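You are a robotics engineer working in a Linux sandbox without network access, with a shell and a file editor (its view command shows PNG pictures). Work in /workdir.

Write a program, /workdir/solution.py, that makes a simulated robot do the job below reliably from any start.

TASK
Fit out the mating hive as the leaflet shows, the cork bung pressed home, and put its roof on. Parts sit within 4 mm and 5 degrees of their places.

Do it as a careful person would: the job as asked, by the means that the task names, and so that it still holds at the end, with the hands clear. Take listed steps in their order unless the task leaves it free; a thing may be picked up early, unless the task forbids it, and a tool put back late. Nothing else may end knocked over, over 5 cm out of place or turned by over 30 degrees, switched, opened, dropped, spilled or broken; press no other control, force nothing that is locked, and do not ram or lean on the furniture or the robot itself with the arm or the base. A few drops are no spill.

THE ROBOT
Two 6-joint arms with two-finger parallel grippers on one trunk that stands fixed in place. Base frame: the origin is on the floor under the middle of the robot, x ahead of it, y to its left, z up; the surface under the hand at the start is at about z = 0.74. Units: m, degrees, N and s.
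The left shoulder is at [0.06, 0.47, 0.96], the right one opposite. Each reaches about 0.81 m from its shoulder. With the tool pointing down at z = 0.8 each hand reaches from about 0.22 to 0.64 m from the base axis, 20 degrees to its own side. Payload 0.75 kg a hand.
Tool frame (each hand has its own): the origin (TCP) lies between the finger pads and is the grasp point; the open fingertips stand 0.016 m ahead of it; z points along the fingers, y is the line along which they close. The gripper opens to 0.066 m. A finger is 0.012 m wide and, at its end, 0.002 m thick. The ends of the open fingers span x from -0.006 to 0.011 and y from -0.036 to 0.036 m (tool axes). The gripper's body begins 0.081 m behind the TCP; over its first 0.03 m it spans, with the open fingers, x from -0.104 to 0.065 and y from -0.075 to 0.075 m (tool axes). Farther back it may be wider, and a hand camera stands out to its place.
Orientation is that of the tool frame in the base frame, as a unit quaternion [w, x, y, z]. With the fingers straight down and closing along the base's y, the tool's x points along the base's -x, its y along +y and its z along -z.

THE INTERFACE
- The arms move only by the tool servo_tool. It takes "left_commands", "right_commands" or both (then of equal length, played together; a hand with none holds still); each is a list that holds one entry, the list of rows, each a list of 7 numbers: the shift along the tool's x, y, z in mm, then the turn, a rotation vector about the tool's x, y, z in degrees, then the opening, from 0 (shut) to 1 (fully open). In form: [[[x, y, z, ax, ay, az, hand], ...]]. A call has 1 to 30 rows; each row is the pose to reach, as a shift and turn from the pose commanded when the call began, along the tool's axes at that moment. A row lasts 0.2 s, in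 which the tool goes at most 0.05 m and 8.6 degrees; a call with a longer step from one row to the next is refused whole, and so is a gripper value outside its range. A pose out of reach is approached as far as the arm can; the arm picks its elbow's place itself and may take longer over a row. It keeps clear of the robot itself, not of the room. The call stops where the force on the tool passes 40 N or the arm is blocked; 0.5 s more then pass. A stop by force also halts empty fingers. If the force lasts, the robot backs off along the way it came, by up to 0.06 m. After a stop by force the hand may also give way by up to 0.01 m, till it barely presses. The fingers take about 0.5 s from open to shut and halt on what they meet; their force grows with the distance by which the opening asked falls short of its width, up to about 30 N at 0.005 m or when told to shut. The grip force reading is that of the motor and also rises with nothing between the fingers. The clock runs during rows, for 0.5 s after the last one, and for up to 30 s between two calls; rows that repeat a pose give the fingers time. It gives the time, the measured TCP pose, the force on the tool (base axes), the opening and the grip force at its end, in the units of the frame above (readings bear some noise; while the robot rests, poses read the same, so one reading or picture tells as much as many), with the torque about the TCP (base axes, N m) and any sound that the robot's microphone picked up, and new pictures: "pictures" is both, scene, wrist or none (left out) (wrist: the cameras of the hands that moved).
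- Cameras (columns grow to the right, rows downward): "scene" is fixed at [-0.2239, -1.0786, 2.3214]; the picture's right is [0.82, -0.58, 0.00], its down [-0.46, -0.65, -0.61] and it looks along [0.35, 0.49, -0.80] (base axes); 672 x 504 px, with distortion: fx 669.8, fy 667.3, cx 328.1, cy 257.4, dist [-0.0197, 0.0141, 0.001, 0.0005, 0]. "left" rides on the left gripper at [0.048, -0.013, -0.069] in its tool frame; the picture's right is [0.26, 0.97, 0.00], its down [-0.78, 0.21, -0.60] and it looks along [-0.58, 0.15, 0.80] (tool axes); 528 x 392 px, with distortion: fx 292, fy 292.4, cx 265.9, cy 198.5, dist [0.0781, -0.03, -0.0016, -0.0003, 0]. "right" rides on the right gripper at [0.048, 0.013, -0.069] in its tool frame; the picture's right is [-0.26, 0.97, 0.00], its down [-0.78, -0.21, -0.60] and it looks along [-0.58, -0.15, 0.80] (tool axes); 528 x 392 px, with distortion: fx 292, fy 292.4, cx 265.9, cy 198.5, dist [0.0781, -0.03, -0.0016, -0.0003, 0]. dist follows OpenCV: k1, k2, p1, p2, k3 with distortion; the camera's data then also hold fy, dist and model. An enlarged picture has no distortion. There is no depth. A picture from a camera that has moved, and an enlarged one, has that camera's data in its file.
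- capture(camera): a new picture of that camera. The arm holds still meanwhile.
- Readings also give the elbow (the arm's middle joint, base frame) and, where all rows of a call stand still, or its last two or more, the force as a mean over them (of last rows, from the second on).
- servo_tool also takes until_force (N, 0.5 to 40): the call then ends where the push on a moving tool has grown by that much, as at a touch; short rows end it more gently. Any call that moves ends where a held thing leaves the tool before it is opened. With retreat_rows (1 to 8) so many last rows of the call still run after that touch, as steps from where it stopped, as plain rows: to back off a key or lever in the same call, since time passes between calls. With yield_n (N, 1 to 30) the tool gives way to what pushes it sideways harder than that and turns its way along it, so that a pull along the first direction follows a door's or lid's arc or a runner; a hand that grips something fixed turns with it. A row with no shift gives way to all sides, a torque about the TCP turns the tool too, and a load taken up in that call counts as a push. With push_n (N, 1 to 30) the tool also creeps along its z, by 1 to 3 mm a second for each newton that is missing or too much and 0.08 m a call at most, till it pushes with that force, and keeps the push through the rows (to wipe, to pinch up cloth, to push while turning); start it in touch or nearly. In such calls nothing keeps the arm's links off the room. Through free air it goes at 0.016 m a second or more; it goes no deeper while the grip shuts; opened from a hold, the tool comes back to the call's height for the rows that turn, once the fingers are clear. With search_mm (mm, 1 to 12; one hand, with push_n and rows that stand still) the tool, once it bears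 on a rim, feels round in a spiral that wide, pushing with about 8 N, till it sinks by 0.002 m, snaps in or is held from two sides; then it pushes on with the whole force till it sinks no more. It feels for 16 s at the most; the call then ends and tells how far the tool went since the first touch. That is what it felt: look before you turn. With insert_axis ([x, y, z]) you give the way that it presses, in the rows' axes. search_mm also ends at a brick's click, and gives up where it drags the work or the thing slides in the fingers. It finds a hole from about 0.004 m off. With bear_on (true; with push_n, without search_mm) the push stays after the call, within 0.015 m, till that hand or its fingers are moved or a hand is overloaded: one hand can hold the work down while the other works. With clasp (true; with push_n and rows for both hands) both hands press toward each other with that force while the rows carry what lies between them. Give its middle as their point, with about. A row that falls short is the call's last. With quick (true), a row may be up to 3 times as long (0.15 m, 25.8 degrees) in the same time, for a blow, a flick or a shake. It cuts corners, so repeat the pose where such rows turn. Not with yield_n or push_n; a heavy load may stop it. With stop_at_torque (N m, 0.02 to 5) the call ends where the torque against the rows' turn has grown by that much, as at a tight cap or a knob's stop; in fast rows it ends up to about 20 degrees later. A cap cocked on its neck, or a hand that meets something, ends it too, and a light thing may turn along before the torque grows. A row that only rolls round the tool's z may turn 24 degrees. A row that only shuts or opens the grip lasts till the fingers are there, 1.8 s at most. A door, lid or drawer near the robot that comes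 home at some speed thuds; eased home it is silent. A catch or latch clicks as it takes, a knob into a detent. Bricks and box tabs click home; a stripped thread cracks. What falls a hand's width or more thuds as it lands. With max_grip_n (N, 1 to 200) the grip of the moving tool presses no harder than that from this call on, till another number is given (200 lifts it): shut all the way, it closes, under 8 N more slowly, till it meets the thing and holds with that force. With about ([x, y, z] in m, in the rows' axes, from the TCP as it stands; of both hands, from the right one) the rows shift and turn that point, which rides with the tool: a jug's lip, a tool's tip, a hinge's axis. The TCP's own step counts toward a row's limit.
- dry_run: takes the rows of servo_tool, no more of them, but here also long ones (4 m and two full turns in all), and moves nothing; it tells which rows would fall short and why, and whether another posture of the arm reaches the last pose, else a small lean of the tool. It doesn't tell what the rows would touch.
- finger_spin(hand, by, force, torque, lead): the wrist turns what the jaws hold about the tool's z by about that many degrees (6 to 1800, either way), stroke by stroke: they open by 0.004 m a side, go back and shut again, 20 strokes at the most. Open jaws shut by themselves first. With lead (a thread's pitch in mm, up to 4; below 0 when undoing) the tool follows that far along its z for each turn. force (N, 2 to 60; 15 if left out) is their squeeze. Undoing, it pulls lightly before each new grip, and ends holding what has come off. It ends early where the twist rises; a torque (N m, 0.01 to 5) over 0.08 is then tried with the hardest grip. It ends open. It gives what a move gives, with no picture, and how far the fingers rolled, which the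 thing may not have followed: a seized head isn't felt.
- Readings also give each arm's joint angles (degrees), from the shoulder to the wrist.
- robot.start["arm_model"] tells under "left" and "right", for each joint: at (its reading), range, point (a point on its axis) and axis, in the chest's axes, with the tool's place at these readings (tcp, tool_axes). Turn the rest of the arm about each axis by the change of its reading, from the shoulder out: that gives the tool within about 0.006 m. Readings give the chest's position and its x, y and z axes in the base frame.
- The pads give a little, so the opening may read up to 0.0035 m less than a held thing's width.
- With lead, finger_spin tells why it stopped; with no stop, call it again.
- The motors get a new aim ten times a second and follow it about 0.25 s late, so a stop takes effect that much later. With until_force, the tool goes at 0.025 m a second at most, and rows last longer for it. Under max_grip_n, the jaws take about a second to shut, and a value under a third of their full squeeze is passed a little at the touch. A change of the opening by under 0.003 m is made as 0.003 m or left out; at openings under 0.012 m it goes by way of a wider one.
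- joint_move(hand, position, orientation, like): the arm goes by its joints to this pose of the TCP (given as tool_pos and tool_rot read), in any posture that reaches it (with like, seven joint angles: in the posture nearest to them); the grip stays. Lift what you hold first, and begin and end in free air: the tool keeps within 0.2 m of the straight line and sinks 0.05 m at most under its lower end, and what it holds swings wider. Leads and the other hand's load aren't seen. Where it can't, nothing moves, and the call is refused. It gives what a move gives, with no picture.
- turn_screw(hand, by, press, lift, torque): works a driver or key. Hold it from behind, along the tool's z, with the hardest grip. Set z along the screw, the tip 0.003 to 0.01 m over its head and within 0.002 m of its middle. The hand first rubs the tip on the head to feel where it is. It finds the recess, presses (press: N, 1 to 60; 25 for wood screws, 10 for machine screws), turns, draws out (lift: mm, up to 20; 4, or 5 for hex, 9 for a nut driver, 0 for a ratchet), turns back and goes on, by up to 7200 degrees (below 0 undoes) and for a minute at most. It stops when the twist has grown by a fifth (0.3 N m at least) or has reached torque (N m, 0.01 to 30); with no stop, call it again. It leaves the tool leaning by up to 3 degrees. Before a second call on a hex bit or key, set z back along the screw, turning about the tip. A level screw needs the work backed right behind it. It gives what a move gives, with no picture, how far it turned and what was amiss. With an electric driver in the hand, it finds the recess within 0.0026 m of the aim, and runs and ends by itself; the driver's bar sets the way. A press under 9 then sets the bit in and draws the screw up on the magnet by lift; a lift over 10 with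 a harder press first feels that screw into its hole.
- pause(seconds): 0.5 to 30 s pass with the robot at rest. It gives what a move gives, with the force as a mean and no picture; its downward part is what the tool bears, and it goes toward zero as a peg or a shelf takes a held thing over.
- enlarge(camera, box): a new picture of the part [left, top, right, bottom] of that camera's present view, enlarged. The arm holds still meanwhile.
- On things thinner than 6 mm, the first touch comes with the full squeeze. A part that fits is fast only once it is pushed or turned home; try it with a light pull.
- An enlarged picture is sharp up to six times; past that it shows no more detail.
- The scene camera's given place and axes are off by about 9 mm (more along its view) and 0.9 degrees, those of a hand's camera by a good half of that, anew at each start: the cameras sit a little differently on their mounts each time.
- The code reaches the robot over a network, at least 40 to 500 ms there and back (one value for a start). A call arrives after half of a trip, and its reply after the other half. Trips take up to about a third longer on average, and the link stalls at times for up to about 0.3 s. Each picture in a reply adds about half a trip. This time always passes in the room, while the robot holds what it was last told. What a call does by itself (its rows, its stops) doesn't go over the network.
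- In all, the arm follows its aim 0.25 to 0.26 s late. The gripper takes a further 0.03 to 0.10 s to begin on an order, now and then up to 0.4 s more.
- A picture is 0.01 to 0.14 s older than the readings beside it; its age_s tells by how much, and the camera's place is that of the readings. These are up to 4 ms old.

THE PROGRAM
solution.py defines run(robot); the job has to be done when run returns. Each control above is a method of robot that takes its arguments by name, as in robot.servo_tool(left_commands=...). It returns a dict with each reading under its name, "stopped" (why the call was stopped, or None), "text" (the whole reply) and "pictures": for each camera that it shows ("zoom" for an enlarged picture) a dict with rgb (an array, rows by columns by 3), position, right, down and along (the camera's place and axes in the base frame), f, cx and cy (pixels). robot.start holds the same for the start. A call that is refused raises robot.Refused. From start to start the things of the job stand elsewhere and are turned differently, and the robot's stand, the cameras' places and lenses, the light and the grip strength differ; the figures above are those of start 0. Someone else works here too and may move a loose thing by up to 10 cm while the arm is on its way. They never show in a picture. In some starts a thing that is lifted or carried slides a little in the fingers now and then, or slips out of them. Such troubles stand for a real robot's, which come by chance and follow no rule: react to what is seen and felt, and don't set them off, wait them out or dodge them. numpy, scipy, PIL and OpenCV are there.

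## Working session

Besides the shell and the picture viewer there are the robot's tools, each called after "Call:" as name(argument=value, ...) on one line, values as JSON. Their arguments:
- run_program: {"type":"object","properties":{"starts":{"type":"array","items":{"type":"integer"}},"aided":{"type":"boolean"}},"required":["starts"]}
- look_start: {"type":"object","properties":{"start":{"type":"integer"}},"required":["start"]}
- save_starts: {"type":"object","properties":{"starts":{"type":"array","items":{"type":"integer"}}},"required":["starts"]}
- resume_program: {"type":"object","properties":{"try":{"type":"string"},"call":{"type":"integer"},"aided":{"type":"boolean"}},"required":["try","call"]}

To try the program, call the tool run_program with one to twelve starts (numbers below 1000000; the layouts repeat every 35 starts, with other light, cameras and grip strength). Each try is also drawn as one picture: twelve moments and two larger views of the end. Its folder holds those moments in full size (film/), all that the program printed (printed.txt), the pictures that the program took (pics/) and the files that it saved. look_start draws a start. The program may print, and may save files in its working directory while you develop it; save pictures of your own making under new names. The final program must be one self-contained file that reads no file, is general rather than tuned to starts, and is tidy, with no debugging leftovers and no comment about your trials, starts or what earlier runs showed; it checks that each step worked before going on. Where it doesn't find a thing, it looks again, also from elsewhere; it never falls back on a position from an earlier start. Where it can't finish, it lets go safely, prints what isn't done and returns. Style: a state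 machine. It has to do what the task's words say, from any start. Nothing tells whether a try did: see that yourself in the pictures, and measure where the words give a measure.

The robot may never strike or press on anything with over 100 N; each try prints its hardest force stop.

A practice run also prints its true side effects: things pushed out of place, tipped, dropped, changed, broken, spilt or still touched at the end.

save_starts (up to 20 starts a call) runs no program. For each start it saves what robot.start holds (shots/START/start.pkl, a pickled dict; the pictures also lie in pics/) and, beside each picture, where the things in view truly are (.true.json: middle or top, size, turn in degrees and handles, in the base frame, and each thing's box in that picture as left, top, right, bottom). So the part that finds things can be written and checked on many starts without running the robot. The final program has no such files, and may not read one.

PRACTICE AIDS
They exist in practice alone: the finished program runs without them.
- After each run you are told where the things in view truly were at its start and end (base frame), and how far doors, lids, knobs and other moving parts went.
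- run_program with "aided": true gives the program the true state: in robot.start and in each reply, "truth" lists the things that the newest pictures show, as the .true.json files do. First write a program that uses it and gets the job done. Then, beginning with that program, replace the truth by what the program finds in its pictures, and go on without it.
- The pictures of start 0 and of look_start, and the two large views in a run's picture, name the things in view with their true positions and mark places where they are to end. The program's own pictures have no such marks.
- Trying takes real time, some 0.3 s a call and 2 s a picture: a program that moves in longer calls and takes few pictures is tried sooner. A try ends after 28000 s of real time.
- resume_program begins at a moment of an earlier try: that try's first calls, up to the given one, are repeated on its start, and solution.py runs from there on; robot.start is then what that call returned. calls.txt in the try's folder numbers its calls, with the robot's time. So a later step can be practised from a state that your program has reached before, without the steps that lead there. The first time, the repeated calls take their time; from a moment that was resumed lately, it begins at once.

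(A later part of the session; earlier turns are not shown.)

```bash
cd /workdir && cat src/e_arm.py
```

```text
# ------------------------------------------------------------------------------------------- arms

UPPER, BEND, FORE, HAND = 305.8, 11.22, 300.0, 200.0
OPEN, HOVER = 66.0, 45.0
LOWEST, HIGHEST = np.array([-100, -60, 31, -125, 18, -168]), np.array([100, 66, 150, 125, 120, 168])


def joint_frames(q):
    """The frames of the six joints, after each has turned, and the tool's, from the shoulder."""
    frames = [turn('z', q[..., 0])]
    for link, axis, angle in ((0, 'y', q[..., 1] + BEND), (UPPER, 'y', q[..., 2] - BEND), (FORE, 'z', q[..., 3]),
                              (0, 'y', q[..., 4]), (0, 'z', q[..., 5])):
        frames.append(frames[-1] @ shift(z=link) @ turn(axis, angle))
    return frames + [frames[-1] @ shift(z=HAND)]


def joint_angles(T):
    """Joint angles, elbow up, for a tool pose from the shoulder; the arm is straight where it falls short."""
    wrist = T[..., :3, 3] - HAND * T[..., :3, 2]
    far = norm(wrist, axis=-1)
    bend = np.arccos(np.clip((far ** 2 - UPPER ** 2 - FORE ** 2) / (2 * UPPER * FORE), -1, 1))
    lift = np.arccos(wrist[..., 2] / far) - np.arctan2(FORE * np.sin(bend), UPPER + FORE * np.cos(bend))
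    swing, lift, bend = np.degrees([np.arctan2(wrist[..., 1], wrist[..., 0]), lift, bend])
    M = inv(turn('z', swing) @ turn('y', lift + bend)) @ T
    hand = np.degrees([np.arctan2(M[..., 1, 2], M[..., 0, 2]), np.arccos(np.clip(M[..., 2, 2], -1, 1)),
                       np.arctan2(M[..., 2, 1], -M[..., 2, 0])])
    return np.stack([swing, lift - BEND, bend + BEND, *hand], -1)


def weight_on_joints(frames):
    """Roughly the share of its greatest gravity torque that each joint bears."""
    elbow, wrist, hand = frames[2][..., :3, 3], frames[3][..., :3, 3], (frames[6] @ shift(-15, 0, -90))[..., :3, 3]
    centres = [hand * 0, (elbow + wrist + hand) / 3, (wrist + hand) / 2, hand, hand, hand]
    arms = [np.cross(centre - frame[..., :3, 3], (0, 0, -1)) for centre, frame in zip(centres, frames)]
    return np.stack([(arm * frame[..., :3, axis]).sum(-1) / most for arm, frame, axis, most in
                     zip(arms, frames, (2, 1, 1, 2, 1, 2), (1, 500, 350, 110, 110, 110))], -1)


def strain(q):
    """A cost that grows near the ends of the joints' ranges, and is infinite beyond them."""
    room = np.minimum(q - LOWEST, HIGHEST - q)
    cost = (np.maximum(0, 1 - room / (20, 10, 14, 40, 15, 15)) ** 2).sum(-1) * 2
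    return np.where((room > 0).all(-1), cost, np.inf)


def finger_section(z):
    """Extent along x, and along y beyond the pinched face, of a finger at this z of the tool."""
    levels = (-82, -53, -44, -36, 16)
    return [np.interp(z, levels, v) for v in ((-23, -25, -23.5, -21.1, -2.4), (22, 29, 26, 18.1, 8),
                                              (9, 6.6, 5.7, 4.9, -0.5), (28, 26, 25, 24, 0.5))]


def finger_solids(side, half_opening, fat=0.0):
    def section(z):
        x0, x1, y0, y1 = finger_section(z)
        return cuboid(x0 - fat, x1 + fat, side * (half_opening + y0 - fat), side * (half_opening + y1 + fat), z, z + fat)
    return [(np.vstack([section(16), section(-36)]), 'black'),
            (np.vstack([section(z) for z in (-36, -44, -53, -82)]), 'plain')]


@lru_cache(maxsize=None)
def finger_balls(opening):
    """Points all over both fingers."""
    points = []
    for z in (16, 13, 10, 7, 3, -1, -6, -11, -17, -23, -29, -36, -44, -53, -65):
        x0, x1, y0, y1 = finger_section(z)
        points += [(x, side * (opening / 2 + y), z) for x in np.linspace(x0, x1, 3 if z > -15 else 4) for y in (y0, y1) for side in (-1, 1)]
    return np.array(points)


class Joints(Node):
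    """The pose that the motors' readings give, corrected for each joint's offset and its give under weight."""

    def __init__(self, belief, parent, readings):
        self.parent, self.readings, self.errors = parent, readings, np.zeros(12)
        belief.enrol(self, np.diag(np.r_[1.5, 1.5, 1.5, 1.5, 1.5, 1.5, 0, 0.8, 0.8, 0.8, 0.8, 0.4] ** 2))
        self.nudge(0)

    def error(self, q):
        return self.errors[:6] + self.errors[6:] * weight_on_joints(joint_frames(q))

    def nudge(self, step):
        self.errors += step
        self.local = joint_frames(self.readings + self.error(self.readings))[-1]

    def sensitivity(self):
        frames = joint_frames(self.readings + self.error(self.readings))
        J = np.radians([adjoint(inv(frames[-1]) @ frame)[:, 3 + axis] for frame, axis in zip(frames, (2, 1, 1, 2, 1, 2))]).T
        return np.c_[J, J * weight_on_joints(frames)]


class Stopped(Exception):
    """The robot cut a move short."""


class Arm:
    """One arm. It aims past each joint's friction, and learns how far from every free move."""
    SWAY = spread(0.5, 0.15)

    def __init__(self, robot, belief, side):
        self.robot, self.side, self.sign = robot, side, 1 if side == 'left' else -1
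        model = robot.start['arm_model'][side]
        self.shoulder = shift(*1000 * (np.array(robot.start['chest position']) + model['point'][1]))
        tool = self.tool_reading(robot.start)
        self.base = Node(belief, None, self.shoulder, spread(5, 0.5))
        self.joints = Joints(belief, self.base, joint_angles(inv(self.shoulder) @ tool))
        self.flange = Node(belief, self.joints, EYE4, spread(0.8, 0.3))
        self.tool = Node(belief, self.flange, EYE4, self.SWAY)
        self.mount = inv(tool) @ camera_reading(robot.start['pictures'][side])
        self.camera = Node(belief, self.tool, self.mount, spread((3, 3, 7), 0.4))
        self.opening, self.jaws = 1000 * robot.start[side + '_opening'], OPEN
        self.other = self.held = self.grip = None
        self.wider, self.play_doubt = np.zeros(6), np.tile(np.diag([0.5, 0.02]), (6, 1, 1))
        self.aim = self.q + self.play(self.q)[0]
        self.fingers = [Shape(finger_solids(side, 0, 0.7), gap=50) for side in (-1, 1)]
        y = -13 * self.sign
        self.palm = Shape([(cuboid(*size), 'hand') for size in (
            (-20, 20, -73, 73, -101, -72), (-30, 30, -30, 30, -215, -100), (-106, -20, -24, 24, -133, -90),
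            (20, 66, y - 9, y + 9, -88, -66))], gap=50)
        self.link = Shape([(cuboid(-28, 28, -35, 35, -30, FORE), 'link')], gap=100)
        self.palm_balls = np.array([(0, v, -87, 24) for v in range(-56, 57, 28)] + [(0, 0, z, 38) for z in range(-125, -210, -25)]
                                   + [(-82, v, -111, 32) for v in (-8, 8)] + [(-45, 0, -115, 22), (55, y, -77, 16), (32, y, -80, 12)], float)

    # -- where the arm is, and where it would be

    @property
    def q(self):
        return self.joints.readings

    def tool_reading(self, reply):
        w, x, y, z = reply[self.side + '_tool_rot']
        return pose(1000 * np.array(reply[self.side + '_tool_pos']), Rotation.from_quat([x, y, z, w]).as_matrix())

    def read(self, tool):
        q = joint_angles(inv(self.shoulder) @ tool)
        keep = np.exp(-norm(q - self.q) / 40)
        self.tool.local = exp6(keep * log6(self.tool.local))
        self.tool.loosen((1 - keep ** 2) * self.SWAY, keep)
        self.joints.readings = q
        self.joints.nudge(0)

    def frames(self, q):
        """Upper arm, forearm and tool as they truly stand at these readings."""
        frames = joint_frames(q + self.joints.error(q))
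        return self.base.local @ frames[1], self.base.local @ frames[2], self.base.local @ frames[6] @ self.flange.local @ self.tool.local

    def solve(self, T):
        """The readings at which the tool truly is at T."""
        q = joint_angles(inv(self.base.local) @ T @ inv(self.flange.local @ self.tool.local))
        return q - self.joints.error(q - self.joints.errors[:6])

    def hand_bodies(self, tool, opening):
        return [(shape, tool @ shift(y=side * opening / 2)) for shape, side in zip(self.fingers, (-1, 1))] + [(self.palm, tool)]

    def bodies(self, q=None, fingers_only=False):
        upper, fore, tool = self.frames(self.q if q is None else q)
        hand = self.hand_bodies(tool, self.opening)
        return hand[:2] if fingers_only else hand + [(self.link, upper), (self.link, fore)]

    def hand_balls(self, opening):
        """Centres and radii of balls that cover the hand, in the tool's frame."""
        tips = finger_balls(round(opening))
        return np.vstack([tips, self.palm_balls[:, :3]]), np.r_[np.zeros(len(tips)), self.palm_balls[:, 3] + 3]

    def balls(self, q, opening):
        (upper, fore, tool), (hand, radii) = self.frames(q), self.hand_balls(opening)
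        along = shift(z=np.arange(0, FORE, 50))[:, :3, 3]
        centres = np.concatenate([apply(tool, hand), apply(fore, along), apply(upper, along[2:])], -2)
        return centres, np.r_[radii, np.full(2 * len(along) - 2, 47)]

    # -- moving

    def play(self, q):
        """Middle and half width of the band of (aim - reading) within which each joint sticks."""
        lean = np.sin(np.radians(q[1] + BEND)) - 0.5
        return (np.array([0, -1.38 - 1.2 * lean, -0.46, 0, 0.1, 0]),
                np.array([0.19, 1.19 + 0.62 * lean, 0.47, 0.14, 0.24, 0.13]) + self.wider)

    def learn(self, miss, way, travel):
        """Correct the notions of the aim and of the play from how far the driven joints missed."""
        for j in range(6):
            P, h = self.play_doubt[j], np.array([1.0, -way[j]])
            P += np.diag([0.002 + (0.004 * travel) ** 2, 0.0002])
            if way[j]:
                gain = P @ h / (h @ P @ h + 0.015 + min(0.06, (0.01 * travel) ** 2))
                self.aim[j] += gain[0] * miss[j]
                self.wider[j] = np.clip(self.wider[j] + gain[1] * miss[j], -0.12, 0.4)
                P -= np.outer(gain, h @ P)

    def distrust_aim(self):
        self.play_doubt[:, 0, 0] += 0.5

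    def send(self, aims, jaws, **options):
        """Play the aims as rows, in as few calls as they fit."""
        poses = joint_frames(np.vstack([self.aim, aims]))[-1]
        first = 0
        while first < len(aims):
            twists = np.array([log6(inv(poses[first]) @ T) for T in poses[first + 1:first + 31]])
            count = int(np.cumprod(norm(twists[:, 3:], axis=1) < 2.9).sum())
            rows = np.c_[twists[:count, :3], np.degrees(twists[:count, 3:]), np.clip(jaws[first:first + count] / OPEN, 0, 1)]
            reply = self.robot.servo_tool(**{self.side + '_commands': [rows.tolist()]}, **options)
            first += count
            self.aim, self.jaws = np.array(aims[first - 1]), jaws[first - 1]
            for arm in (self, self.other):
                arm.read(arm.tool_reading(reply))
                arm.opening = 1000 * reply[arm.side + '_opening']
            if reply['stopped']:
                self.aim = self.q + self.play(self.q)[0]
                self.distrust_aim()
                raise Stopped(reply['stopped'])

    def drive(self, path, jaws=None, free=True, hold=1):
        """Lead the readings through the path, one row for each of its points."""
        start = q = self.q
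        aim, aims, way = self.aim, [], np.zeros(6)
        for goal in path:
            middle, half = self.play(goal)
            step = np.sign(goal - q) * (np.abs(goal - q) > 0.06)
            if not aims:
                aim = q + middle + np.where(step != 0, step * half, np.clip(aim - q - middle, -half, half))
                aims.append(aim)
            aim = np.where(step != 0, goal + middle + step * half, aim)
            q, way = np.where(step != 0, goal, q), np.where(step != 0, step, way)
            aims.append(aim)
        aims = subdivided(np.vstack([self.aim, aims, [aim] * hold]), 46, 8)
        self.send(aims, np.full(len(aims), self.jaws if jaws is None else jaws))
        if free:
            self.learn(self.q - q, way, norm(q - start))

    def swing(self, waypoints, jaws=None):
        """Go through joint-space waypoints, starting and ending gently."""
        fine = subdivided(np.vstack([self.q, waypoints]), 4, 1)
        fine = np.vstack([self.q, fine])
        effort = np.r_[0, np.cumsum(row_shares(fine, *((26, 6) if self.held else (36, 7.2))))]
        count = int(effort[-1] + 2.5)
        speed = np.minimum(1, np.minimum(np.arange(count) + 0.8, np.arange(count)[::-1] + 0.4) / 2)
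        marks = effort[-1] * np.cumsum(speed) / speed.sum()
        self.drive(np.stack([np.interp(marks, effort, angle) for angle in fine.T], 1), jaws)

    def glide(self, T, step=12.0, **options):
        """Take the tool along a straight line to T, at about step a row."""
        length, angle = apart(self.tool.pose, T)
        count = int(max(length / step, angle / 4) + 1.5)
        shares = np.linspace(0, 1, count + 1)[1:]
        path = self.solve(between(self.tool.pose, T, shares + 0.15 * np.sin(np.pi * shares) * shares))
        if (path[:, 2] < BEND + 8).any():
            raise Stopped('out of reach')
        self.drive(path, **options)

    def miss(self, T):
        """How far the held thing, or else the fingertips, are at worst from where the pose T would have them."""
        points = apply(self.held.local, self.held.shape.corners) if self.held else cuboid(-15, 15, -15, 15, -15, 15)
        return norm((apply(self.tool.pose, points) - apply(T, points)) * (1, 1, 0.5), axis=1).max()

    def settle(self, T, tolerance=0.7, tries=6):
        """Nudge the tool until it is at T; the tolerance grows with each try."""
        for k in range(tries):
            if self.miss(T) < tolerance + 0.08 * k:
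                return
            self.glide(T)

    def has(self, grip):
        """Whether the shut jaws stand as far apart as they would on this grip."""
        return max(grip.width - 5.5, 0.3) < self.opening < grip.width + 3

    def push(self, force):
        """Push straight down with this force."""
        axis = self.tool.pose[2, :3] * -1
        self.send(np.tile(self.aim, (15, 1)), np.full(15, self.jaws), push_n=force, insert_axis=axis.tolist())
        self.aim = self.q + self.play(self.q)[0]
        self.distrust_aim()

    def set_jaws(self, opening, rows=2):
        self.send(np.tile(self.aim, (rows, 1)), np.full(rows, float(opening)))


def row_shares(path, length, angle):
    """How many rows of this length or angle each step of a joint-space path needs."""
    tools = joint_frames(path)[-1]
    steps = inv(tools[:-1]) @ tools[1:]
    turned = np.degrees(np.arccos(np.clip((np.trace(steps, axis1=1, axis2=2) - 2) / 2, -1, 1)))
    return np.max([norm(steps[:, :3, 3], axis=1) / length, turned / angle, np.abs(np.diff(path, axis=0)).max(1) / (1.3 * angle)], 0)


def subdivided(path, length, angle):
    """The path, less its first point, with steps no larger than this length and angle at the tool."""
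    return np.vstack([np.linspace(a, b, int(n) + 2)[1:] for a, b, n in zip(path, path[1:], row_shares(path, length, angle))])


def camera_reading(picture):
    axes = np.c_[picture['right'], picture['down'], picture['along']]
    return pose(1000 * np.array(picture['position']), Rotation.from_matrix(axes).as_matrix())
```

```bash
cd /workdir && cat src/f_cell.py
```

```text
# ------------------------------------------------------------------------------------------- cell

class Stuck(Exception):
    """No way was found to do something."""


class Cell:
    """The arms and things on the bench, and free ways between them."""

    def __init__(self, robot):
        self.robot, self.belief, kinds = robot, Belief(), catalogue()
        self.arms = left, right = [Arm(robot, self.belief, side) for side in ('left', 'right')]
        left.other, right.other = right, left
        self.things = [Thing(self.belief, name, kinds[name]) for name in ['box', 'stand', 'block'] + [step[0] for step in STEPS]]
        self.box, self.stand, self.block, *self.parts = self.things
        self.fitted, self.backs, self.room = [], [570.0, 700.0], []
        self.bound_room()

    def bound_room(self):
        """Whatever else stands on the bench stands behind the job's things, so keep in front of them."""
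        for thing in self.things:
            if thing.site:
                side = int(thing.pose[1, 3] < 250)
                self.backs[side] = max(self.backs[side], apply(thing.pose, thing.shape.corners)[:, 0].max() + 20)
        solids = [cuboid(200, 1200, -1200, 1200, 600, BENCH), cuboid(-200, 140, -300, 300, 600, 1000)]
        for x, (y0, y1, top) in zip(self.backs, ((260, 1200, 970), (-1200, 260, 1120))):
            solids.append(prism([(x, BENCH), (x + 0.3 * (top - BENCH), top), (1200, top), (1200, BENCH)], 1, y0, y1))
        self.room = [(Shape([(solid, 'room')], gap=2000), EYE4) for solid in solids]

    def task(self):
        """The part that is to be fitted next, and its site."""
        name, base, local = STEPS[len(self.fitted)]
        things = [thing for thing in self.parts if thing.name == name and thing not in self.fitted]
        site = Site(next(thing for thing in self.things if thing.name == base), local, things[0].kind.gates)
        return min(things, key=lambda thing: apart(thing.pose, site.pose)[0]), site

    def bodies(self, *but):
        return [(thing.shape, thing.pose) for thing in self.things if thing.known and thing not in but]

    def obstacles(self, arm):
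        return self.room + self.bodies(arm.held) + arm.other.bodies()

    @staticmethod
    def gaps(arm, q, bodies, opening=None):
        """The clearance of an arm and of what it holds at each set of readings."""
        centres, radii = arm.balls(q, arm.opening if opening is None else opening)
        if arm.held:
            probes = apply(arm.frames(q)[2] @ arm.held.local, arm.held.shape.probes)
            centres, radii = np.concatenate([centres, probes], -2), np.r_[radii, np.zeros(probes.shape[-2])]
        return clearance(centres, radii, bodies, 40.0)

    def widest_opening(self, arm, T, width):
        """How far the jaws may be open on their way down to a grip of this width at T."""
        q, bodies = arm.solve(shift(z=[0, 8, 16, 28]) @ T), self.obstacles(arm)
        openings = np.minimum(width + 2 * np.array([14, 10, 7, ROOM]), OPEN)
        return max(openings, key=lambda opening: min(self.gaps(arm, q, bodies, opening).min(), 9))

    def route(self, arm, goal, opening):
        """Waypoints of a free way to these readings, or None."""
        bodies = self.obstacles(arm)
        first, last = self.gaps(arm, np.array([arm.q, goal]), bodies, opening)
        if last < 0:
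            return None

        def free(path):
            fine = subdivided(np.vstack([arm.q, path]), 12, 4)
            done = np.arange(len(fine))
            needed = np.minimum(22, np.minimum(first - 2 + 2 * done, last - 2 + 2 * done[::-1]))
            return (self.gaps(arm, fine, bodies, opening) >= needed).all()

        def lifted(q):
            T = arm.frames(q)[2]
            inward = (arm.shoulder - T)[:2, 3] / norm((arm.shoulder - T)[:2, 3])
            steps = [(0, 0), (50, 0), (40, 60), (110, 0), (110, 90), (180, 60), (200, 160), (40, 180)]
            tries = arm.solve(np.array([shift(*(back * inward), up) @ T for up, back in steps]))
            return [via for k, via in enumerate(tries) if k == 0 or np.isfinite(strain(via))]

        paths = [np.array([a, b, goal]) for a in lifted(arm.q) for b in lifted(goal)]
        paths.sort(key=lambda path: row_shares(np.vstack([arm.q, path]), 30, 8).sum())
        random = np.random.default_rng(0)
        for path in paths + [np.insert(path, 1, (path[0] + path[1]) / 2 + random.normal(0, (25, 15, 15, 20, 20, 40)), 0) for path in paths]:
            if np.isfinite(strain(path[1:-2])).all() and free(path):
                return path
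        return None

    def travel(self, arm, T):
        """Take the tool to T, with the jaws open if they are empty. The other arm makes way if need be."""
        goal, jaws = arm.solve(T), None if arm.held else OPEN
        path = self.route(arm, goal, jaws)
        if not arm.other.held and (path is None or self.gaps(arm, goal, arm.other.bodies(), jaws) < 39):
            self.park(arm.other)
            path = self.route(arm, goal, jaws)
        if path is None:
            raise Stuck(f'no free way for the {arm.side} arm')
        arm.swing(path, jaws)

    def park(self, arm):
        goal = arm.solve(shift(240, 560 * arm.sign, 1080) @ turn('y', -15) @ DOWN)
        path = self.route(arm, goal, OPEN)
        if path is None:
            raise Stuck(f'the {arm.side} arm cannot withdraw')
        if norm(arm.q - goal) > 5:
            arm.swing(path, None if arm.held else OPEN)


class Eyes:
    """The cameras. A look enlarges a thing and corrects the belief by what the picture shows."""
    GOOD = 0.42

    def __init__(self, cell):
        self.cell, pictures = cell, cell.robot.start['pictures']
        self.lenses = {name: View.of(picture) for name, picture in pictures.items()}
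        self.arms = {arm.side: arm for arm in cell.arms}
        self.cameras = {arm.side: arm.camera for arm in cell.arms}
        self.cameras['scene'] = Node(cell.belief, None, camera_reading(pictures['scene']), spread((6, 6, 14), 0.7))

    def screens(self, name, *but):
        """All that may hide something from a camera, in that camera's frame."""
        bodies = self.cell.bodies(*but) + [body for arm in self.cell.arms for body in arm.bodies(fingers_only=arm.side == name)]
        back = inv(self.cameras[name].pose)
        return [(shape, back @ T) for shape, T in bodies]

    def shoot(self, name, points=None, margin=0.0):
        """A new picture; an enlarged one if these points, in the camera's frame, fill less than the whole."""
        lens, width = self.lenses[name], np.inf
        if points is not None:
            uv, scale = lens.pixels(points), lens.focal / np.median(points[:, 2])
            span = ((np.ptp(uv, axis=0) + 2 * margin * scale) / lens.size).max()
            width = max(span, 1 / 6, scale / 3.5)
        if width > 0.85:
            picture = self.cell.robot.capture(camera=name)['pictures'][name]
        else:
            half = width * lens.size / 2
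            centre = np.clip((uv.min(0) + uv.max(0)) / 2, half, lens.size - half)
            box = np.r_[centre - half, centre + half].round().astype(int).tolist()
            picture = self.cell.robot.enlarge(camera=name, box=box)['pictures']['zoom']
        if name in self.arms:
            self.arms[name].read(camera_reading(picture) @ inv(self.arms[name].mount))
        return View.of(picture)

    def accept(self, name, node, shape, match):
        """Correct the belief by a match. Errors of the model itself count as noise, most of all along the view."""
        middle = apply(match.pose, shape.middle)[0]
        ray = match.pose[:3, :3].T @ middle / norm(middle)
        noise = spread_in(shift(*shape.middle), 0.15, 0.1 + 6 / shape.radius)
        noise[:3, :3] += np.outer(ray, ray) * (0.12 * norm(middle) / shape.radius) ** 2
        self.cell.belief.correct(node, self.cameras[name], match, noise)

    def calibrate(self, arm):
        """Find how a hand's camera sits, from its open fingers."""
        shape = Shape([solid for side in (-1, 1) for solid in finger_solids(side, arm.opening / 2)], gap=1)
        match = self.shoot(arm.side).match(shape, inv(arm.camera.local), arm.tool.doubt(arm.camera), [])
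        if match and match.score > 0.65:
            self.accept(arm.side, arm.tool, shape, match)
            return True
        return False

    def follow(self, name, view, thing):
        """Match a thing in a picture: True if it is found, False if it is missing, None if too little of it is in view."""
        camera, screens = self.cameras[name], self.screens(name, thing)
        M, doubt = thing.seen_from(camera)[0], thing.doubt(camera) + spread(0.3, 0.2)
        if thing.shape.lengths[view.samples(thing.shape, M, screens)].sum() < 40 + thing.shape.radius:
            return None
        slip = thing.play(5)
        near, far = (view.match(thing.shape, M, covariance, screens) for covariance in (doubt, doubt + slip))
        if near and (near.score < self.GOOD or surprise(M, near.pose, doubt) > 30):
            near = None
        if far and far.score > self.GOOD + 0.08:
            if not near or far.evidence > near.evidence + min(0.15, 0.06 + surprise(M, far.pose, doubt) / 1500):
                thing.loosen(slip)
                near = far
        if not near:
            return False
        self.accept(name, thing, thing.shape, near)
        return True

    def look(self, name, thing, *others):
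        """Enlarge the thing, and follow it and the others in that picture. The result is as that of follow."""
        M = thing.seen_from(self.cameras[name])[0]
        index = self.lenses[name].samples(thing.shape, M, self.screens(name, thing))
        if thing.shape.lengths[index].sum() < 40 + thing.shape.radius:
            return None
        others = [other for other in others if other and other.known]
        margin = 3 * np.sqrt(np.trace(thing.doubt(self.cameras[name])[:3, :3])) + (35 if others else 12)
        view = self.shoot(name, apply(M, thing.shape.points[index]), margin)
        for other in others:
            self.follow(name, view, other)
        return self.follow(name, view, thing)

    def overlook(self, arm, point, distance, heading=0):
        """Bring an arm's camera high over a point, to look down on it as steeply as the arm allows."""
        ahead = np.degrees(np.arctan2(*(point - arm.shoulder[:3, 3])[1::-1])) + heading
        swerve, pitch, scale, roll = grid((-40, -20, 0, 20, 40), (84, 76, 68, 60, 50, 40), (0.85, 1, 1.2), (-30, 0, 30))
        aimed = shift(*point) @ turn('z', ahead + swerve - 90) @ turn('x', -90 - pitch) @ shift(z=-distance * scale)
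        tools = aimed @ turn('z', roll + 15 * arm.sign) @ turn('x', -4) @ inv(arm.camera.local)
        q = arm.solve(tools)
        cost = strain(q) + (90 - pitch) / 12 + np.abs(swerve) / 60 + np.abs(roll) / 60 + 4 * np.abs(scale - 1)
        cost[(tools[:, 2, 3] < BENCH + 170) | (self.cell.gaps(arm, q, self.cell.room, OPEN) < 30)] = np.inf
        if np.isinf(cost.min()):
            raise Stuck(f'the {arm.side} arm cannot look there')
        self.cell.travel(arm, tools[cost.argmin()])

    def inspect(self, thing):
        """Bring a free hand's camera to a good view of a thing, and tell whether the thing is seen there."""
        views = [(*self.vantage(arm, thing, [thing.pose]), arm) for arm in self.cell.arms if not arm.held]
        for _, T, arm in sorted(views, key=lambda view: view[0]):
            if T is not None:
                self.cell.travel(arm, T)
                seen = self.look(arm.side, thing, *thing.bases[::-1])
                if seen is not None:
                    return seen
        return False

    def vantage(self, arm, thing, poses, later=(), avoid=()):
        """The cost and the tool pose of the best view for an arm's camera on a thing at these poses.

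        The bodies in later stand about then; views from the directions in avoid add little."""
        target = np.mean([apply(T, thing.shape.middle)[0] for T in poses], 0)
        heading, pitch, distance, roll = grid(np.arange(0, 360, 15), (22, 35, 50, 65), (210, 290, 380, 480, 600), (-40, 0, 40, 180))
        aimed = shift(*target) @ turn('z', heading - 90) @ turn('x', -90 - pitch) @ shift(z=-distance)
        cameras = aimed @ turn('z', roll + 180) @ turn('x', -8)
        tools = cameras @ inv(arm.camera.local)
        q = arm.solve(tools)
        cost = strain(q) + distance / 250 + 3 * np.maximum(0, 2.3 * thing.shape.radius / distance - 1) + np.abs(q - arm.q).sum(1) / 400
        for direction in avoid:
            cost += 1.5 * (aimed[:, :3, 2] @ direction) ** 2
        cost[tools[:, 2, 3] < BENCH + 130] = np.inf
        keep = np.argsort(cost)[:min(350, np.isfinite(cost).sum())]
        screens = self.cell.bodies(thing) + arm.other.bodies() + list(later)
        if len(keep):
            keep = keep[self.cell.gaps(arm, q[keep], self.cell.obstacles(arm) + list(later), OPEN) > 30]
        if not len(keep):
            return np.inf, None
        probes = thing.shape.probes[::1 + len(thing.shape.probes) // 50]
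        eyes = np.repeat(cameras[keep, :3, 3], len(probes), 0)
        for T in poses:
            seen = ~hidden(np.tile(apply(T, probes), (len(keep), 1)), eyes, screens + [(thing.shape, T)])
            cost[keep] -= 2 / len(poses) * np.log(seen.reshape(len(keep), -1).mean(1) + 0.02)
        best = keep[cost[keep].argmin()]
        return cost[best], tools[best]
```

```bash
cd /workdir && cat src/g_plan.py src/h_find.py
```

```text
# --------------------------------------------------------------------------------------- planning

Leg = namedtuple('Leg', 'arm grip site')    # an arm takes a thing with a grip and brings it to a site
ROOM, SLACK = 4.5, 2.0                      # between a finger and a thing before it is taken, and once it is let go
MIDAIR = [shift(x, y, BENCH + z) @ turn('z', heading) for x, y, z, heading in zip(*grid((300, 380), (-40, 40), (290, 330), range(0, 360, 20)))]


def on_bench(shape, rest, x, y, heading):
    """The pose of a shape that lies on the bench, turned as in rest, with its middle over x, y."""
    middle = apply(rest, shape.middle)[0]
    return shift(x, y, BENCH) @ turn('z', heading) @ shift(-middle[0], -middle[1], -apply(rest, shape.corners)[:, 2].min()) @ rest


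def present_grip(thing):
    """The grip in which a thing is, with some leeway for how it differs from the one that was meant."""
    return Grip(inv(thing.local), thing.holder.grip.width, np.inf, 2.0)


class Planner:
    """Chooses arms and grips, and where a thing has to be put down or handed over on its way."""
    REGRASP, HANDOVER = 6.0, 5.0

    def __init__(self, cell):
        self.cell = cell

    @staticmethod
    def reach(arm, tools, rise):
        """The strain of a move between each tool pose and that far above it, and the readings on the way."""
        q = arm.solve(shift(z=np.array([0, 0.15, 0.45, 1]) * rise).reshape(4, *[1] * (tools.ndim - 2), 4, 4) @ tools)
        return strain(q).max(0), q

    def postures(self, arm, thing, grips, site, bodies, taking):
        """For each symmetry and grip, the cost of taking the thing from the site, or else of leaving it there."""
        T = site.pose
        cost, q = self.reach(arm, T @ thing.kind.symmetry[:, None] @ np.array([grip.tool for grip in grips]), max(site.rise, HOVER))
        widths, leeway = (np.broadcast_to(values, cost.shape) for values in zip(*[(grip.width, grip.leeway) for grip in grips]))
        for width in np.unique(widths):
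            which = np.isfinite(cost) & (widths == width)
            if which.any():
                balls = arm.balls(q[:, which], min(width + 2 * (ROOM if taking else SLACK), OPEN))
                gap = clearance(*balls, bodies + [(thing.shape, T)] * taking, 4.0).min(0)
                cost[which] += np.where(gap + leeway[which] > 0.5, 4 - gap, np.inf)
        return cost

    def table(self, thing, grips, site, taking=True):
        """The cost at a site for each arm and grip, in one row, at the best symmetry."""
        bodies = self.cell.room + self.cell.bodies(thing)
        return np.concatenate([self.postures(arm, thing, grips, site, bodies, taking).min(0) for arm in self.cell.arms])

    def free_spots(self, thing, reserved=()):
        """Sites on the bench with room all round: the nearest to the right arm, and the nearest to both arms."""
        x, y = grid(np.arange(330, 620, 20), np.arange(-740, 440, 20))
        left, right = (np.hypot(x - arm.shoulder[0, 3], y - arm.shoulder[1, 3]) for arm in self.cell.arms)
        bodies, sites = self.cell.room[2:] + self.cell.bodies(thing) + list(reserved), []
        headings = (0,) if len(thing.kind.symmetry) > 2 else range(0, 360 // len(thing.kind.symmetry), 30)
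        for rest in thing.kind.rests:
            for heading in headings:
                T = on_bench(thing.shape, rest, x, y, heading)
                probes = apply(T, thing.shape.probes[::1 + len(thing.shape.probes) // 60])
                gap = clearance(probes, 0.0, bodies, 45.0)
                gap[probes[..., 0].min(1) < 295] = 0
                for cost in (np.abs(right - 380), np.maximum(right, left - 60)):
                    best = np.where(gap > 14, cost - 3 * gap, np.inf).argmin()
                    if gap[best] > 14:
                        sites.append(Site(None, T[best], ()))
        return sites

    def berths(self, thing):
        """Free sites in the stand and in the block."""
        sites = [Site(getattr(self.cell, base), local, gates) for base, local, gates in thing.kind.berths]
        return [site for site in sites if site.base.known and
                clearance(apply(site.pose, thing.shape.probes), 0.0, self.cell.bodies(thing, site.base)) > 5]

    def handovers(self, thing, grips, giver, givable):
        """For each grip of the giver and of the taker, the cost of the best handover, and the thing's pose in it."""
        tools, turned = np.array([grip.tool for grip in grips]), thing.kind.symmetry[:, None] @ np.array([grip.tool for grip in grips])
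        cost, where = np.full((len(grips),) * 2, np.inf), np.zeros((len(grips),) * 2, int)
        if np.ptp((tools @ PINCH)[:, :3, 3], axis=0).max() < 10:
            return cost, where
        poses, taker = np.array(MIDAIR)[:, None] @ shift(z=-thing.shape.high[2]), giver.other
        giving, taking = self.reach(giver, poses @ tools, HOVER)[0], self.reach(taker, poses[:, None] @ turned, HOVER)[0]
        centres, radii = map(np.array, zip(*[taker.hand_balls(grip.width + 2 * ROOM) for grip in grips]))
        centres = apply(shift(z=[-HOVER, -12, 0, 12, HOVER])[:, None, None] @ turned, centres)
        for k in np.flatnonzero(givable & np.isfinite(giving).any(0)):
            gap = clearance(centres, radii[0], giver.hand_bodies(tools[k], grips[k].width + 2 * ROOM), 20.0).min(0)
            total = (giving[:, k, None, None] + taking + np.where(gap > 7, (20 - gap) / 5, np.inf)).min(1)
            cost[k], where[k] = total.min(0), total.argmin(0)
        return cost, where

    def ways(self, thing, roundabout):
        """The grips, and for each arm and grip the least cost of getting the thing into it, with the legs that do so."""
        arms, grips = self.cell.arms, list(thing.kind.grips)
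        if thing.holder:
            grips.append(present_grip(thing))
        count, own = len(grips), np.tile([grip.cost for grip in grips], 2)
        if thing.holder:
            cost = np.where(np.arange(2 * count) == (arms.index(thing.holder) + 1) * count - 1, 0, np.inf)
        else:
            cost = self.table(thing, grips, thing.whereabouts) + own
        legs = [[Leg(arms[k // count], grips[k % count], None)] for k in range(2 * count)]

        def offer(k, price, source, site):
            if price < cost[k]:
                cost[k] = price
                legs[k] = legs[source][:-1] + [legs[source][-1]._replace(site=site), Leg(arms[k // count], grips[k % count], None)]

        if roundabout:
            sites = [(site, self.table(thing, grips, site)) for site in self.berths(thing) + self.free_spots(thing)]
            for _ in range(2):
                for site, there in sites:
                    source = (cost + there).argmin()
                    for k, price in enumerate(cost[source] + there[source] + self.REGRASP + there + own):
                        offer(k, price, source, site)
            for first, giver in zip((0, count), arms):
                passing, where = self.handovers(thing, grips, giver, np.isfinite(cost[first:first + count]))
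                passing += cost[first:first + count, None] + own[:count] + self.HANDOVER
                for k, source in enumerate(passing.argmin(0)):
                    site = Site(None, MIDAIR[where[source, k]] @ shift(z=-thing.shape.high[2]), None)
                    offer(count - first + k, passing[source, k], first + source, site)
        return grips, cost, legs

    def plan(self, thing, goals):
        """The cost and the legs of the best way to bring the thing to one of these sites."""
        best = np.inf, None
        for roundabout in (False, True):
            grips, cost, legs = self.ways(thing, roundabout)
            for goal in goals:
                total = cost + self.table(thing, grips, goal, taking=False)
                k = total.argmin()
                if total[k] < best[0]:
                    best = total[k], legs[k][:-1] + [legs[k][-1]._replace(site=goal)]
            if best[0] < self.HANDOVER + 2:
                break
        return best


class Stager:
    """Decides whether the box stands where the remaining steps can be done, and else where to drag it."""
    HOPELESS, WORTH = 80.0, 22.0

    def __init__(self, cell, planner):
        self.cell, self.planner = cell, planner

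    def effort(self, place, ignored=(), limit=np.inf):
        """Roughly what the remaining steps cost with the box at this place, and with these things out of its way."""
        cell, total = self.cell, 0.0
        fitted, saved = list(cell.fitted), [(thing.site, thing.parent, thing.local) for thing in cell.things]
        cell.box.local = place
        for thing in ignored:
            thing.site = None
        while len(cell.fitted) < len(STEPS) and total < limit:
            thing, site = cell.task()
            taking = np.tile([grip.cost for grip in thing.kind.grips], 2)
            if thing not in ignored:
                taking = taking + self.planner.table(thing, thing.kind.grips, thing.whereabouts)
            leaving = self.planner.table(thing, thing.kind.grips, site, taking=False)
            indirect = taking.min() + leaving.min() + Planner.REGRASP * (1 + 2 / max(np.isfinite(leaving).sum(), 1))
            if np.isfinite(indirect) and cell.fitted == fitted and thing not in ignored:
                indirect = self.planner.plan(thing, [site])[0]
            total += min((taking + leaving).min(), indirect, self.HOPELESS)
            thing.site, thing.parent, thing.local = site, site.base, site.local
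            cell.fitted.append(thing)
        cell.fitted[:] = fitted
        for thing, state in zip(cell.things, saved):
            thing.site, thing.parent, thing.local = state
        return total

    def track(self, places):
        """The box's poses on its straight ways to these places."""
        here = self.cell.box.pose
        return here + np.linspace(0.15, 1, 8)[:, None, None] * (places - here)[..., None, :, :]

    def drag(self, place):
        """The cost and the legs of dragging the box to a place. A pull in line with its middle keeps it from turning."""
        box, grips, site = self.cell.box, self.cell.box.kind.grips, Site(None, place, ())
        way = (inv(box.pose) @ place)[:2, 3]
        points = np.array([(grip.tool @ PINCH)[:2, 3] for grip in grips])
        along, across = np.array([way, way[::-1] * (1, -1)]) @ points.T / norm(way)
        own = np.array([grip.cost for grip in grips]) + np.abs(across) / 20 + 3 * (along < 0)
        bodies = self.cell.room + self.cell.bodies(box, *self.cell.fitted)
        there = np.concatenate([self.planner.postures(arm, box, grips, site, bodies, False)[0] for arm in self.cell.arms])
        cost = np.tile(own, 2) + self.planner.table(box, grips, box.whereabouts) + there
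        arm, k = divmod(cost.argmin(), len(grips))
        return cost.min(), [Leg(self.cell.arms[arm], grips[k], site)] if np.isfinite(cost.min()) else None

    def better_place(self):
        """A place that is worth dragging the box to, with the small parts that lie in the way; or None."""
        cell, box = self.cell, self.cell.box
        best = self.effort(box.pose) - self.WORTH, None
        if best[0] < self.WORTH:
            return None
        x, y = grid(np.arange(340, 620, 20), np.arange(-480, 120, 20))
        places = shift(x, y, BENCH) @ pose(rotation=box.pose[:3, :3])
        outline = apply(self.track(places), box.shape.probes[box.shape.probes[:, 2] < 14]).reshape(len(places), -1, 3)
        right, left = np.hypot(x - 60, y + 470), np.hypot(x - 60, y - 470)
        price = np.abs(right - 440) / 25 + left / 100 + norm(places[:, :2, 3] - box.pose[:2, 3], axis=1) / 100
        price[(outline[..., 0].min(1) < 285) | (norm(places[:, :2, 3] - box.pose[:2, 3], axis=1) < 40)] = np.inf
        loose = [thing for thing in cell.things if thing.known and not thing.bases and thing is not box]
        gaps = np.array([clearance(outline, 0.0, [(thing.shape, thing.pose)], 30.0) for thing in loose])
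        for thing, gap in zip(loose, gaps):
            now = clearance(apply(box.pose, box.shape.probes), 0.0, [(thing.shape, thing.pose)], 30.0)
            gap[gap > now - 1] = 30
            small = thing.shape.radius < 70 and thing.kind.grips
            movable = small and np.isfinite(self.planner.table(thing, thing.kind.grips, thing.whereabouts).min())
            price += np.where(gap > 12, (30 - gap) / 18, Planner.REGRASP if movable else np.inf)
        for tried in range(40):
            k = price.argmin()
            if np.isfinite(price[k]) and (tried < 8 or best[0] > self.HOPELESS - self.WORTH):
                blockers = [thing for thing, gap in zip(loose, gaps) if gap[k] <= 12]
                cost = self.drag(places[k])[0] / 2 + Planner.REGRASP * len(blockers)
                if cost < best[0]:
                    best = min(best, (cost + self.effort(places[k], blockers, best[0] - cost), (places[k], blockers)), key=lambda b: b[0])
                price[np.hypot(x - x[k], y - y[k]) < 45] = np.inf
        return best[1]


# ---------------------------------------------------------------------------------------- finding

class Chart:
    """A picture redrawn as seen from straight above, for any height over the bench."""
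    RIM = 45

    def __init__(self, view, camera, screens, area, step):
        self.view, self.step, self.levels, self.wood = view, step, {}, view.wood()
        self.x, self.y = np.meshgrid(*(np.arange(low - self.RIM * step, high + self.RIM * step, step) for low, high in area))
        self.back, free = inv(camera), np.ones(view.rgb.shape[:2], np.uint8)
        for shape, M in screens:
            for corners, _ in shape.solids:
                points = apply(M, corners)
                if points[:, 2].max() > 20:
                    cv2.fillConvexPoly(free, cv2.convexHull(np.clip(view.pixels(points), -9000, 9000).astype(np.int32)), 0)
        self.free = cv2.erode(free, np.ones((5, 5), np.uint8), borderValue=0).astype(np.float32)
        self.rgb = cv2.GaussianBlur(view.rgb.astype(np.float32), (0, 0), 0.35 * step * view.focal / (camera[2, 3] - BENCH))

    def moved(self, camera):
        """What takes a pose in the chart to where it is, now that the camera is believed to be here."""
        return camera @ self.back

    def layer(self, height, key):
        """For one height: where the view is free, the edginess in a direction (0 to 7), or the likeness to a paint."""
        if height not in self.levels:
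            uv = self.view.pixels(apply(self.back, np.dstack([self.x, self.y, np.full(self.x.shape, BENCH + height)])))
            flat, free = View(View.read(self.rgb, uv)), View.read(self.free, uv)
            flat.faint = 0.02
            self.levels[height] = {'free': free, 'tint': flat.tones - self.wood, **{k: free * b for k, b in enumerate(flat.bins())}}
        level = self.levels[height]
        if key not in level:
            level[key] = level['free'] * likeness(level['tint'], key)
        return level[key]

    def mean(self, points, keys):
        """The mean of these layers at the points, for every shift of the points over the chart."""
        rows, columns = np.array(self.x.shape) - 2 * self.RIM
        total, free = np.zeros((2, rows, columns), np.float32)
        heights = np.round((points[:, 2] - BENCH) / (4 * self.step)) * 4 * self.step
        for (u, v), height, key in zip(np.round(points[:, :2] / self.step).astype(int) + self.RIM, heights, keys):
            total += self.layer(height, key)[v:v + rows, u:u + columns]
            free += self.layer(height, 'free')[v:v + rows, u:u + columns]
        return total / np.maximum(free, 0.7 * len(points))

    def candidates(self, shape, rest, span):
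        """The merits and poses of the likeliest places of a shape that lies on the bench at a heading within the span."""
        T = on_bench(shape, rest, 0, 0, 0)
        eyes = apply(inv(T), [(0, 0, 9000), (3000, 0, 9000), (-3000, 0, 9000), (0, 3000, 9000), (0, -3000, 9000)])
        index = shape.showing(eyes[0])
        outside = (shape.points + shape.n1 + shape.n2)[index]
        covered = np.any([shape.hides(outside, eye) for eye in eyes[1:]], 0)
        index = index[~covered & (np.abs(shape.tangents[index] @ T[2, :3]) < 0.75)]
        run, spots = np.cumsum(shape.lengths[index]), shape.spots()
        index = index[np.searchsorted(run, np.linspace(0, run[-1], 60, endpoint=False))]
        headings, merits = np.arange(0, span, np.degrees(3 * self.step / shape.radius)), []
        for heading in headings:
            T = on_bench(shape, rest, 0, 0, heading)
            tangents = shape.tangents[index] @ T[:3, :3].T
            directions = np.round(np.arctan2(tangents[:, 0], -tangents[:, 1]) * 8 / np.pi).astype(int) % 8
            merits.append(self.mean(apply(T, shape.points[index]), directions)
                          + 0.3 * sum(self.mean(apply(T, points), [paint] * len(points)) for paint, points in spots.items()))
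        best, facing = np.max(merits, 0), np.argmax(merits, 0)
        x, y = (a[self.RIM:-self.RIM, self.RIM:-self.RIM] for a in (self.x, self.y))
        return [(best.flat[k], on_bench(shape, rest, x.flat[k], y.flat[k], headings[facing.flat[k]])) for k in peaks(best, 6)]


class Finder:
    """Finds things whose places are not known, in pictures from above."""
    BENCH_AREA = (240, 800), (-850, 680)
    STATIONS = (-620, 400, 130, -370, -120)
    ROUNDS = (520, 440, 0, 0), (400, 340, 25, 0.02), (620, 380, -25, 0.05)     # x, distance, heading, lenience
    SURE = {'box': 0.53, 'stand': 0.53, 'roof': 0.6, 'crown board': 0.58, 'block': 0.58, 'slide': 0.58, 'cork': 0.46}

    def __init__(self, cell, eyes):
        self.cell, self.eyes = cell, eyes

    def missing(self):
        """The things that are not known and stand in nothing else, the largest first."""
        return sorted((thing for thing in self.cell.things if not (thing.site or thing.holder)), key=lambda thing: -thing.shape.radius)

    def assembly(self, thing):
        """The shape of a thing together with what rests in it."""
        inside = [part for part in self.cell.things if part.parent is thing]
        solids = [(apply(part.local, corners), paint) for part in inside for corners, paint in part.shape.solids]
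        return Shape(thing.shape.solids + solids, thing.shape.marks, 4) if inside else thing.shape

    def try_at(self, name, view, shape, T, size):
        """The match of a shape near a pose, if it is well in view and of the right colour; and first its merit."""
        M, screens = inv(self.eyes.cameras[name].pose) @ T, self.eyes.screens(name)
        covariance = spread_in(inv(T) @ shift(*apply(T, shape.middle)[0]), size * np.array([1, 1, 1.5]), size * np.array([0.8, 0.8, 1]))
        match = view.match(shape, M, covariance, screens)
        if match:
            share = len(view.samples(shape, match.pose, screens)) / len(shape.showing(inv(match.pose)[:3, 3]))
            colours = [view.painted(apply(match.pose, points), paint) for paint, points in shape.spots().items()]
            if share > (0.55 if shape.radius > 100 else 0.75) and max(colours) > 0.1:
                return match.score + 0.2 * sum(colours), match
        return 0, None

    def spot(self, name, chart, thing, lenience):
        """Search a chart for a thing, and enlarge the best candidate. Tell whether the thing is there."""
        shape, camera, needed = self.assembly(thing), self.eyes.cameras[name], self.SURE.get(thing.name, 0.5) - lenience
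        candidates = []
        for rest in thing.kind.rests + thing.kind.falls:
            folds = len(thing.kind.symmetry) if abs(rest[2, 2]) > 0.99 else 1
            candidates += chart.candidates(shape, rest, 360 / folds if folds < 3 else 1)
        tries = [chart.moved(camera.pose) @ T for merit, T in sorted(candidates, key=lambda c: -c[0]) if merit > 0.33]
        tries = [T for T in tries if clearance(apply(T, shape.middle), 0.0, self.cell.bodies()) > 3][:4]
        if thing.shape.radius > 70 and len(thing.kind.symmetry) == 1:
            tries += [T @ turn('z', 180) for T in tries[:2]]
        _, match = max((self.try_at(name, chart.view, shape, T, chart.step + 1) for T in tries), key=lambda t: t[0], default=(0, None))
        if match and match.score > needed - 0.08:
            view = self.eyes.shoot(name, apply(match.pose, shape.corners), 15)
            _, match = self.try_at(name, view, shape, camera.pose @ match.pose, 1.5)
            if match and match.score > needed:
                thing.rest(Site(None, settled(thing, camera.pose @ match.pose), ()), 60)
                self.eyes.accept(name, thing, shape, match)
                return True
        return False

    def scan(self, name, x, y, reach, lenience):
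        """Take a picture; follow the big things in it, and search this part of it for the missing ones."""
        view, charts, absent = self.eyes.shoot(name), {}, set()
        for thing in self.cell.things:
            if thing.site and not thing.site.base and thing.shape.radius > 60:
                self.eyes.follow(name, view, thing)
        area = [np.clip((middle - reach, middle + reach), *limits) for middle, limits in zip((x, y), self.BENCH_AREA)]
        for thing in self.missing():
            step = 4.0 if thing.shape.radius > 100 else 1.8
            if step not in charts:
                charts[step] = Chart(view, self.eyes.cameras[name].pose, self.eyes.screens(name), area, step)
            if thing.name not in absent and not self.spot(name, charts[step], thing, lenience):
                absent.add(thing.name)
        self.cell.bound_room()

    def look_down(self, x, y, distance, heading, lenience):
        arm = self.cell.arms[int(y < 0)]
        arm = arm.other if arm.held else arm
        self.eyes.overlook(arm, np.array([x, y, BENCH]), distance, heading)
        self.scan(arm.side, x, y, 0.7 * distance, lenience)

    def search(self, near=None):
        """Look for the missing things, first near this point, then all over the bench and from other sides."""
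        views = [(x, y, *rest) for x, *rest in self.ROUNDS for y in self.STATIONS]
        if near is not None:
            views[:0] = [(*near[:2], *rest) for _, *rest in self.ROUNDS[:2]]
        for view in views:
            if self.missing():
                with suppress(Stuck):
                    self.look_down(*view)

    def survey(self):
        """Find everything. The excluder and the frames hang in the stand, and are told apart by their bars."""
        stand, hanging = self.cell.stand, [thing for thing in self.cell.parts if thing.name in ('excluder', 'frame')]
        sites = [Site(stand, shift(x, 0, BAR_TOP), STAND_GATES) for x in STAND_SLOTS]
        for thing, site in zip(hanging, sites):
            thing.rest(site, 0.8)
        self.search()


def settled(thing, T):
    """The pose nearest to T in which the thing lies on the bench."""
    up = min((rest[2, :3] for rest in thing.kind.rests + thing.kind.falls), key=lambda up: norm(up - T[2, :3]))
    if abs(up[2]) < 0.99:
        up = T[2, :3]
    axis = np.cross(T[:3, :3] @ up, UP)
    rotation = pose(rotation=Rotation.from_rotvec(axis).as_matrix() @ T[:3, :3])
    return on_bench(thing.shape, rotation, *apply(T, thing.shape.middle)[0, :2], 0)
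```

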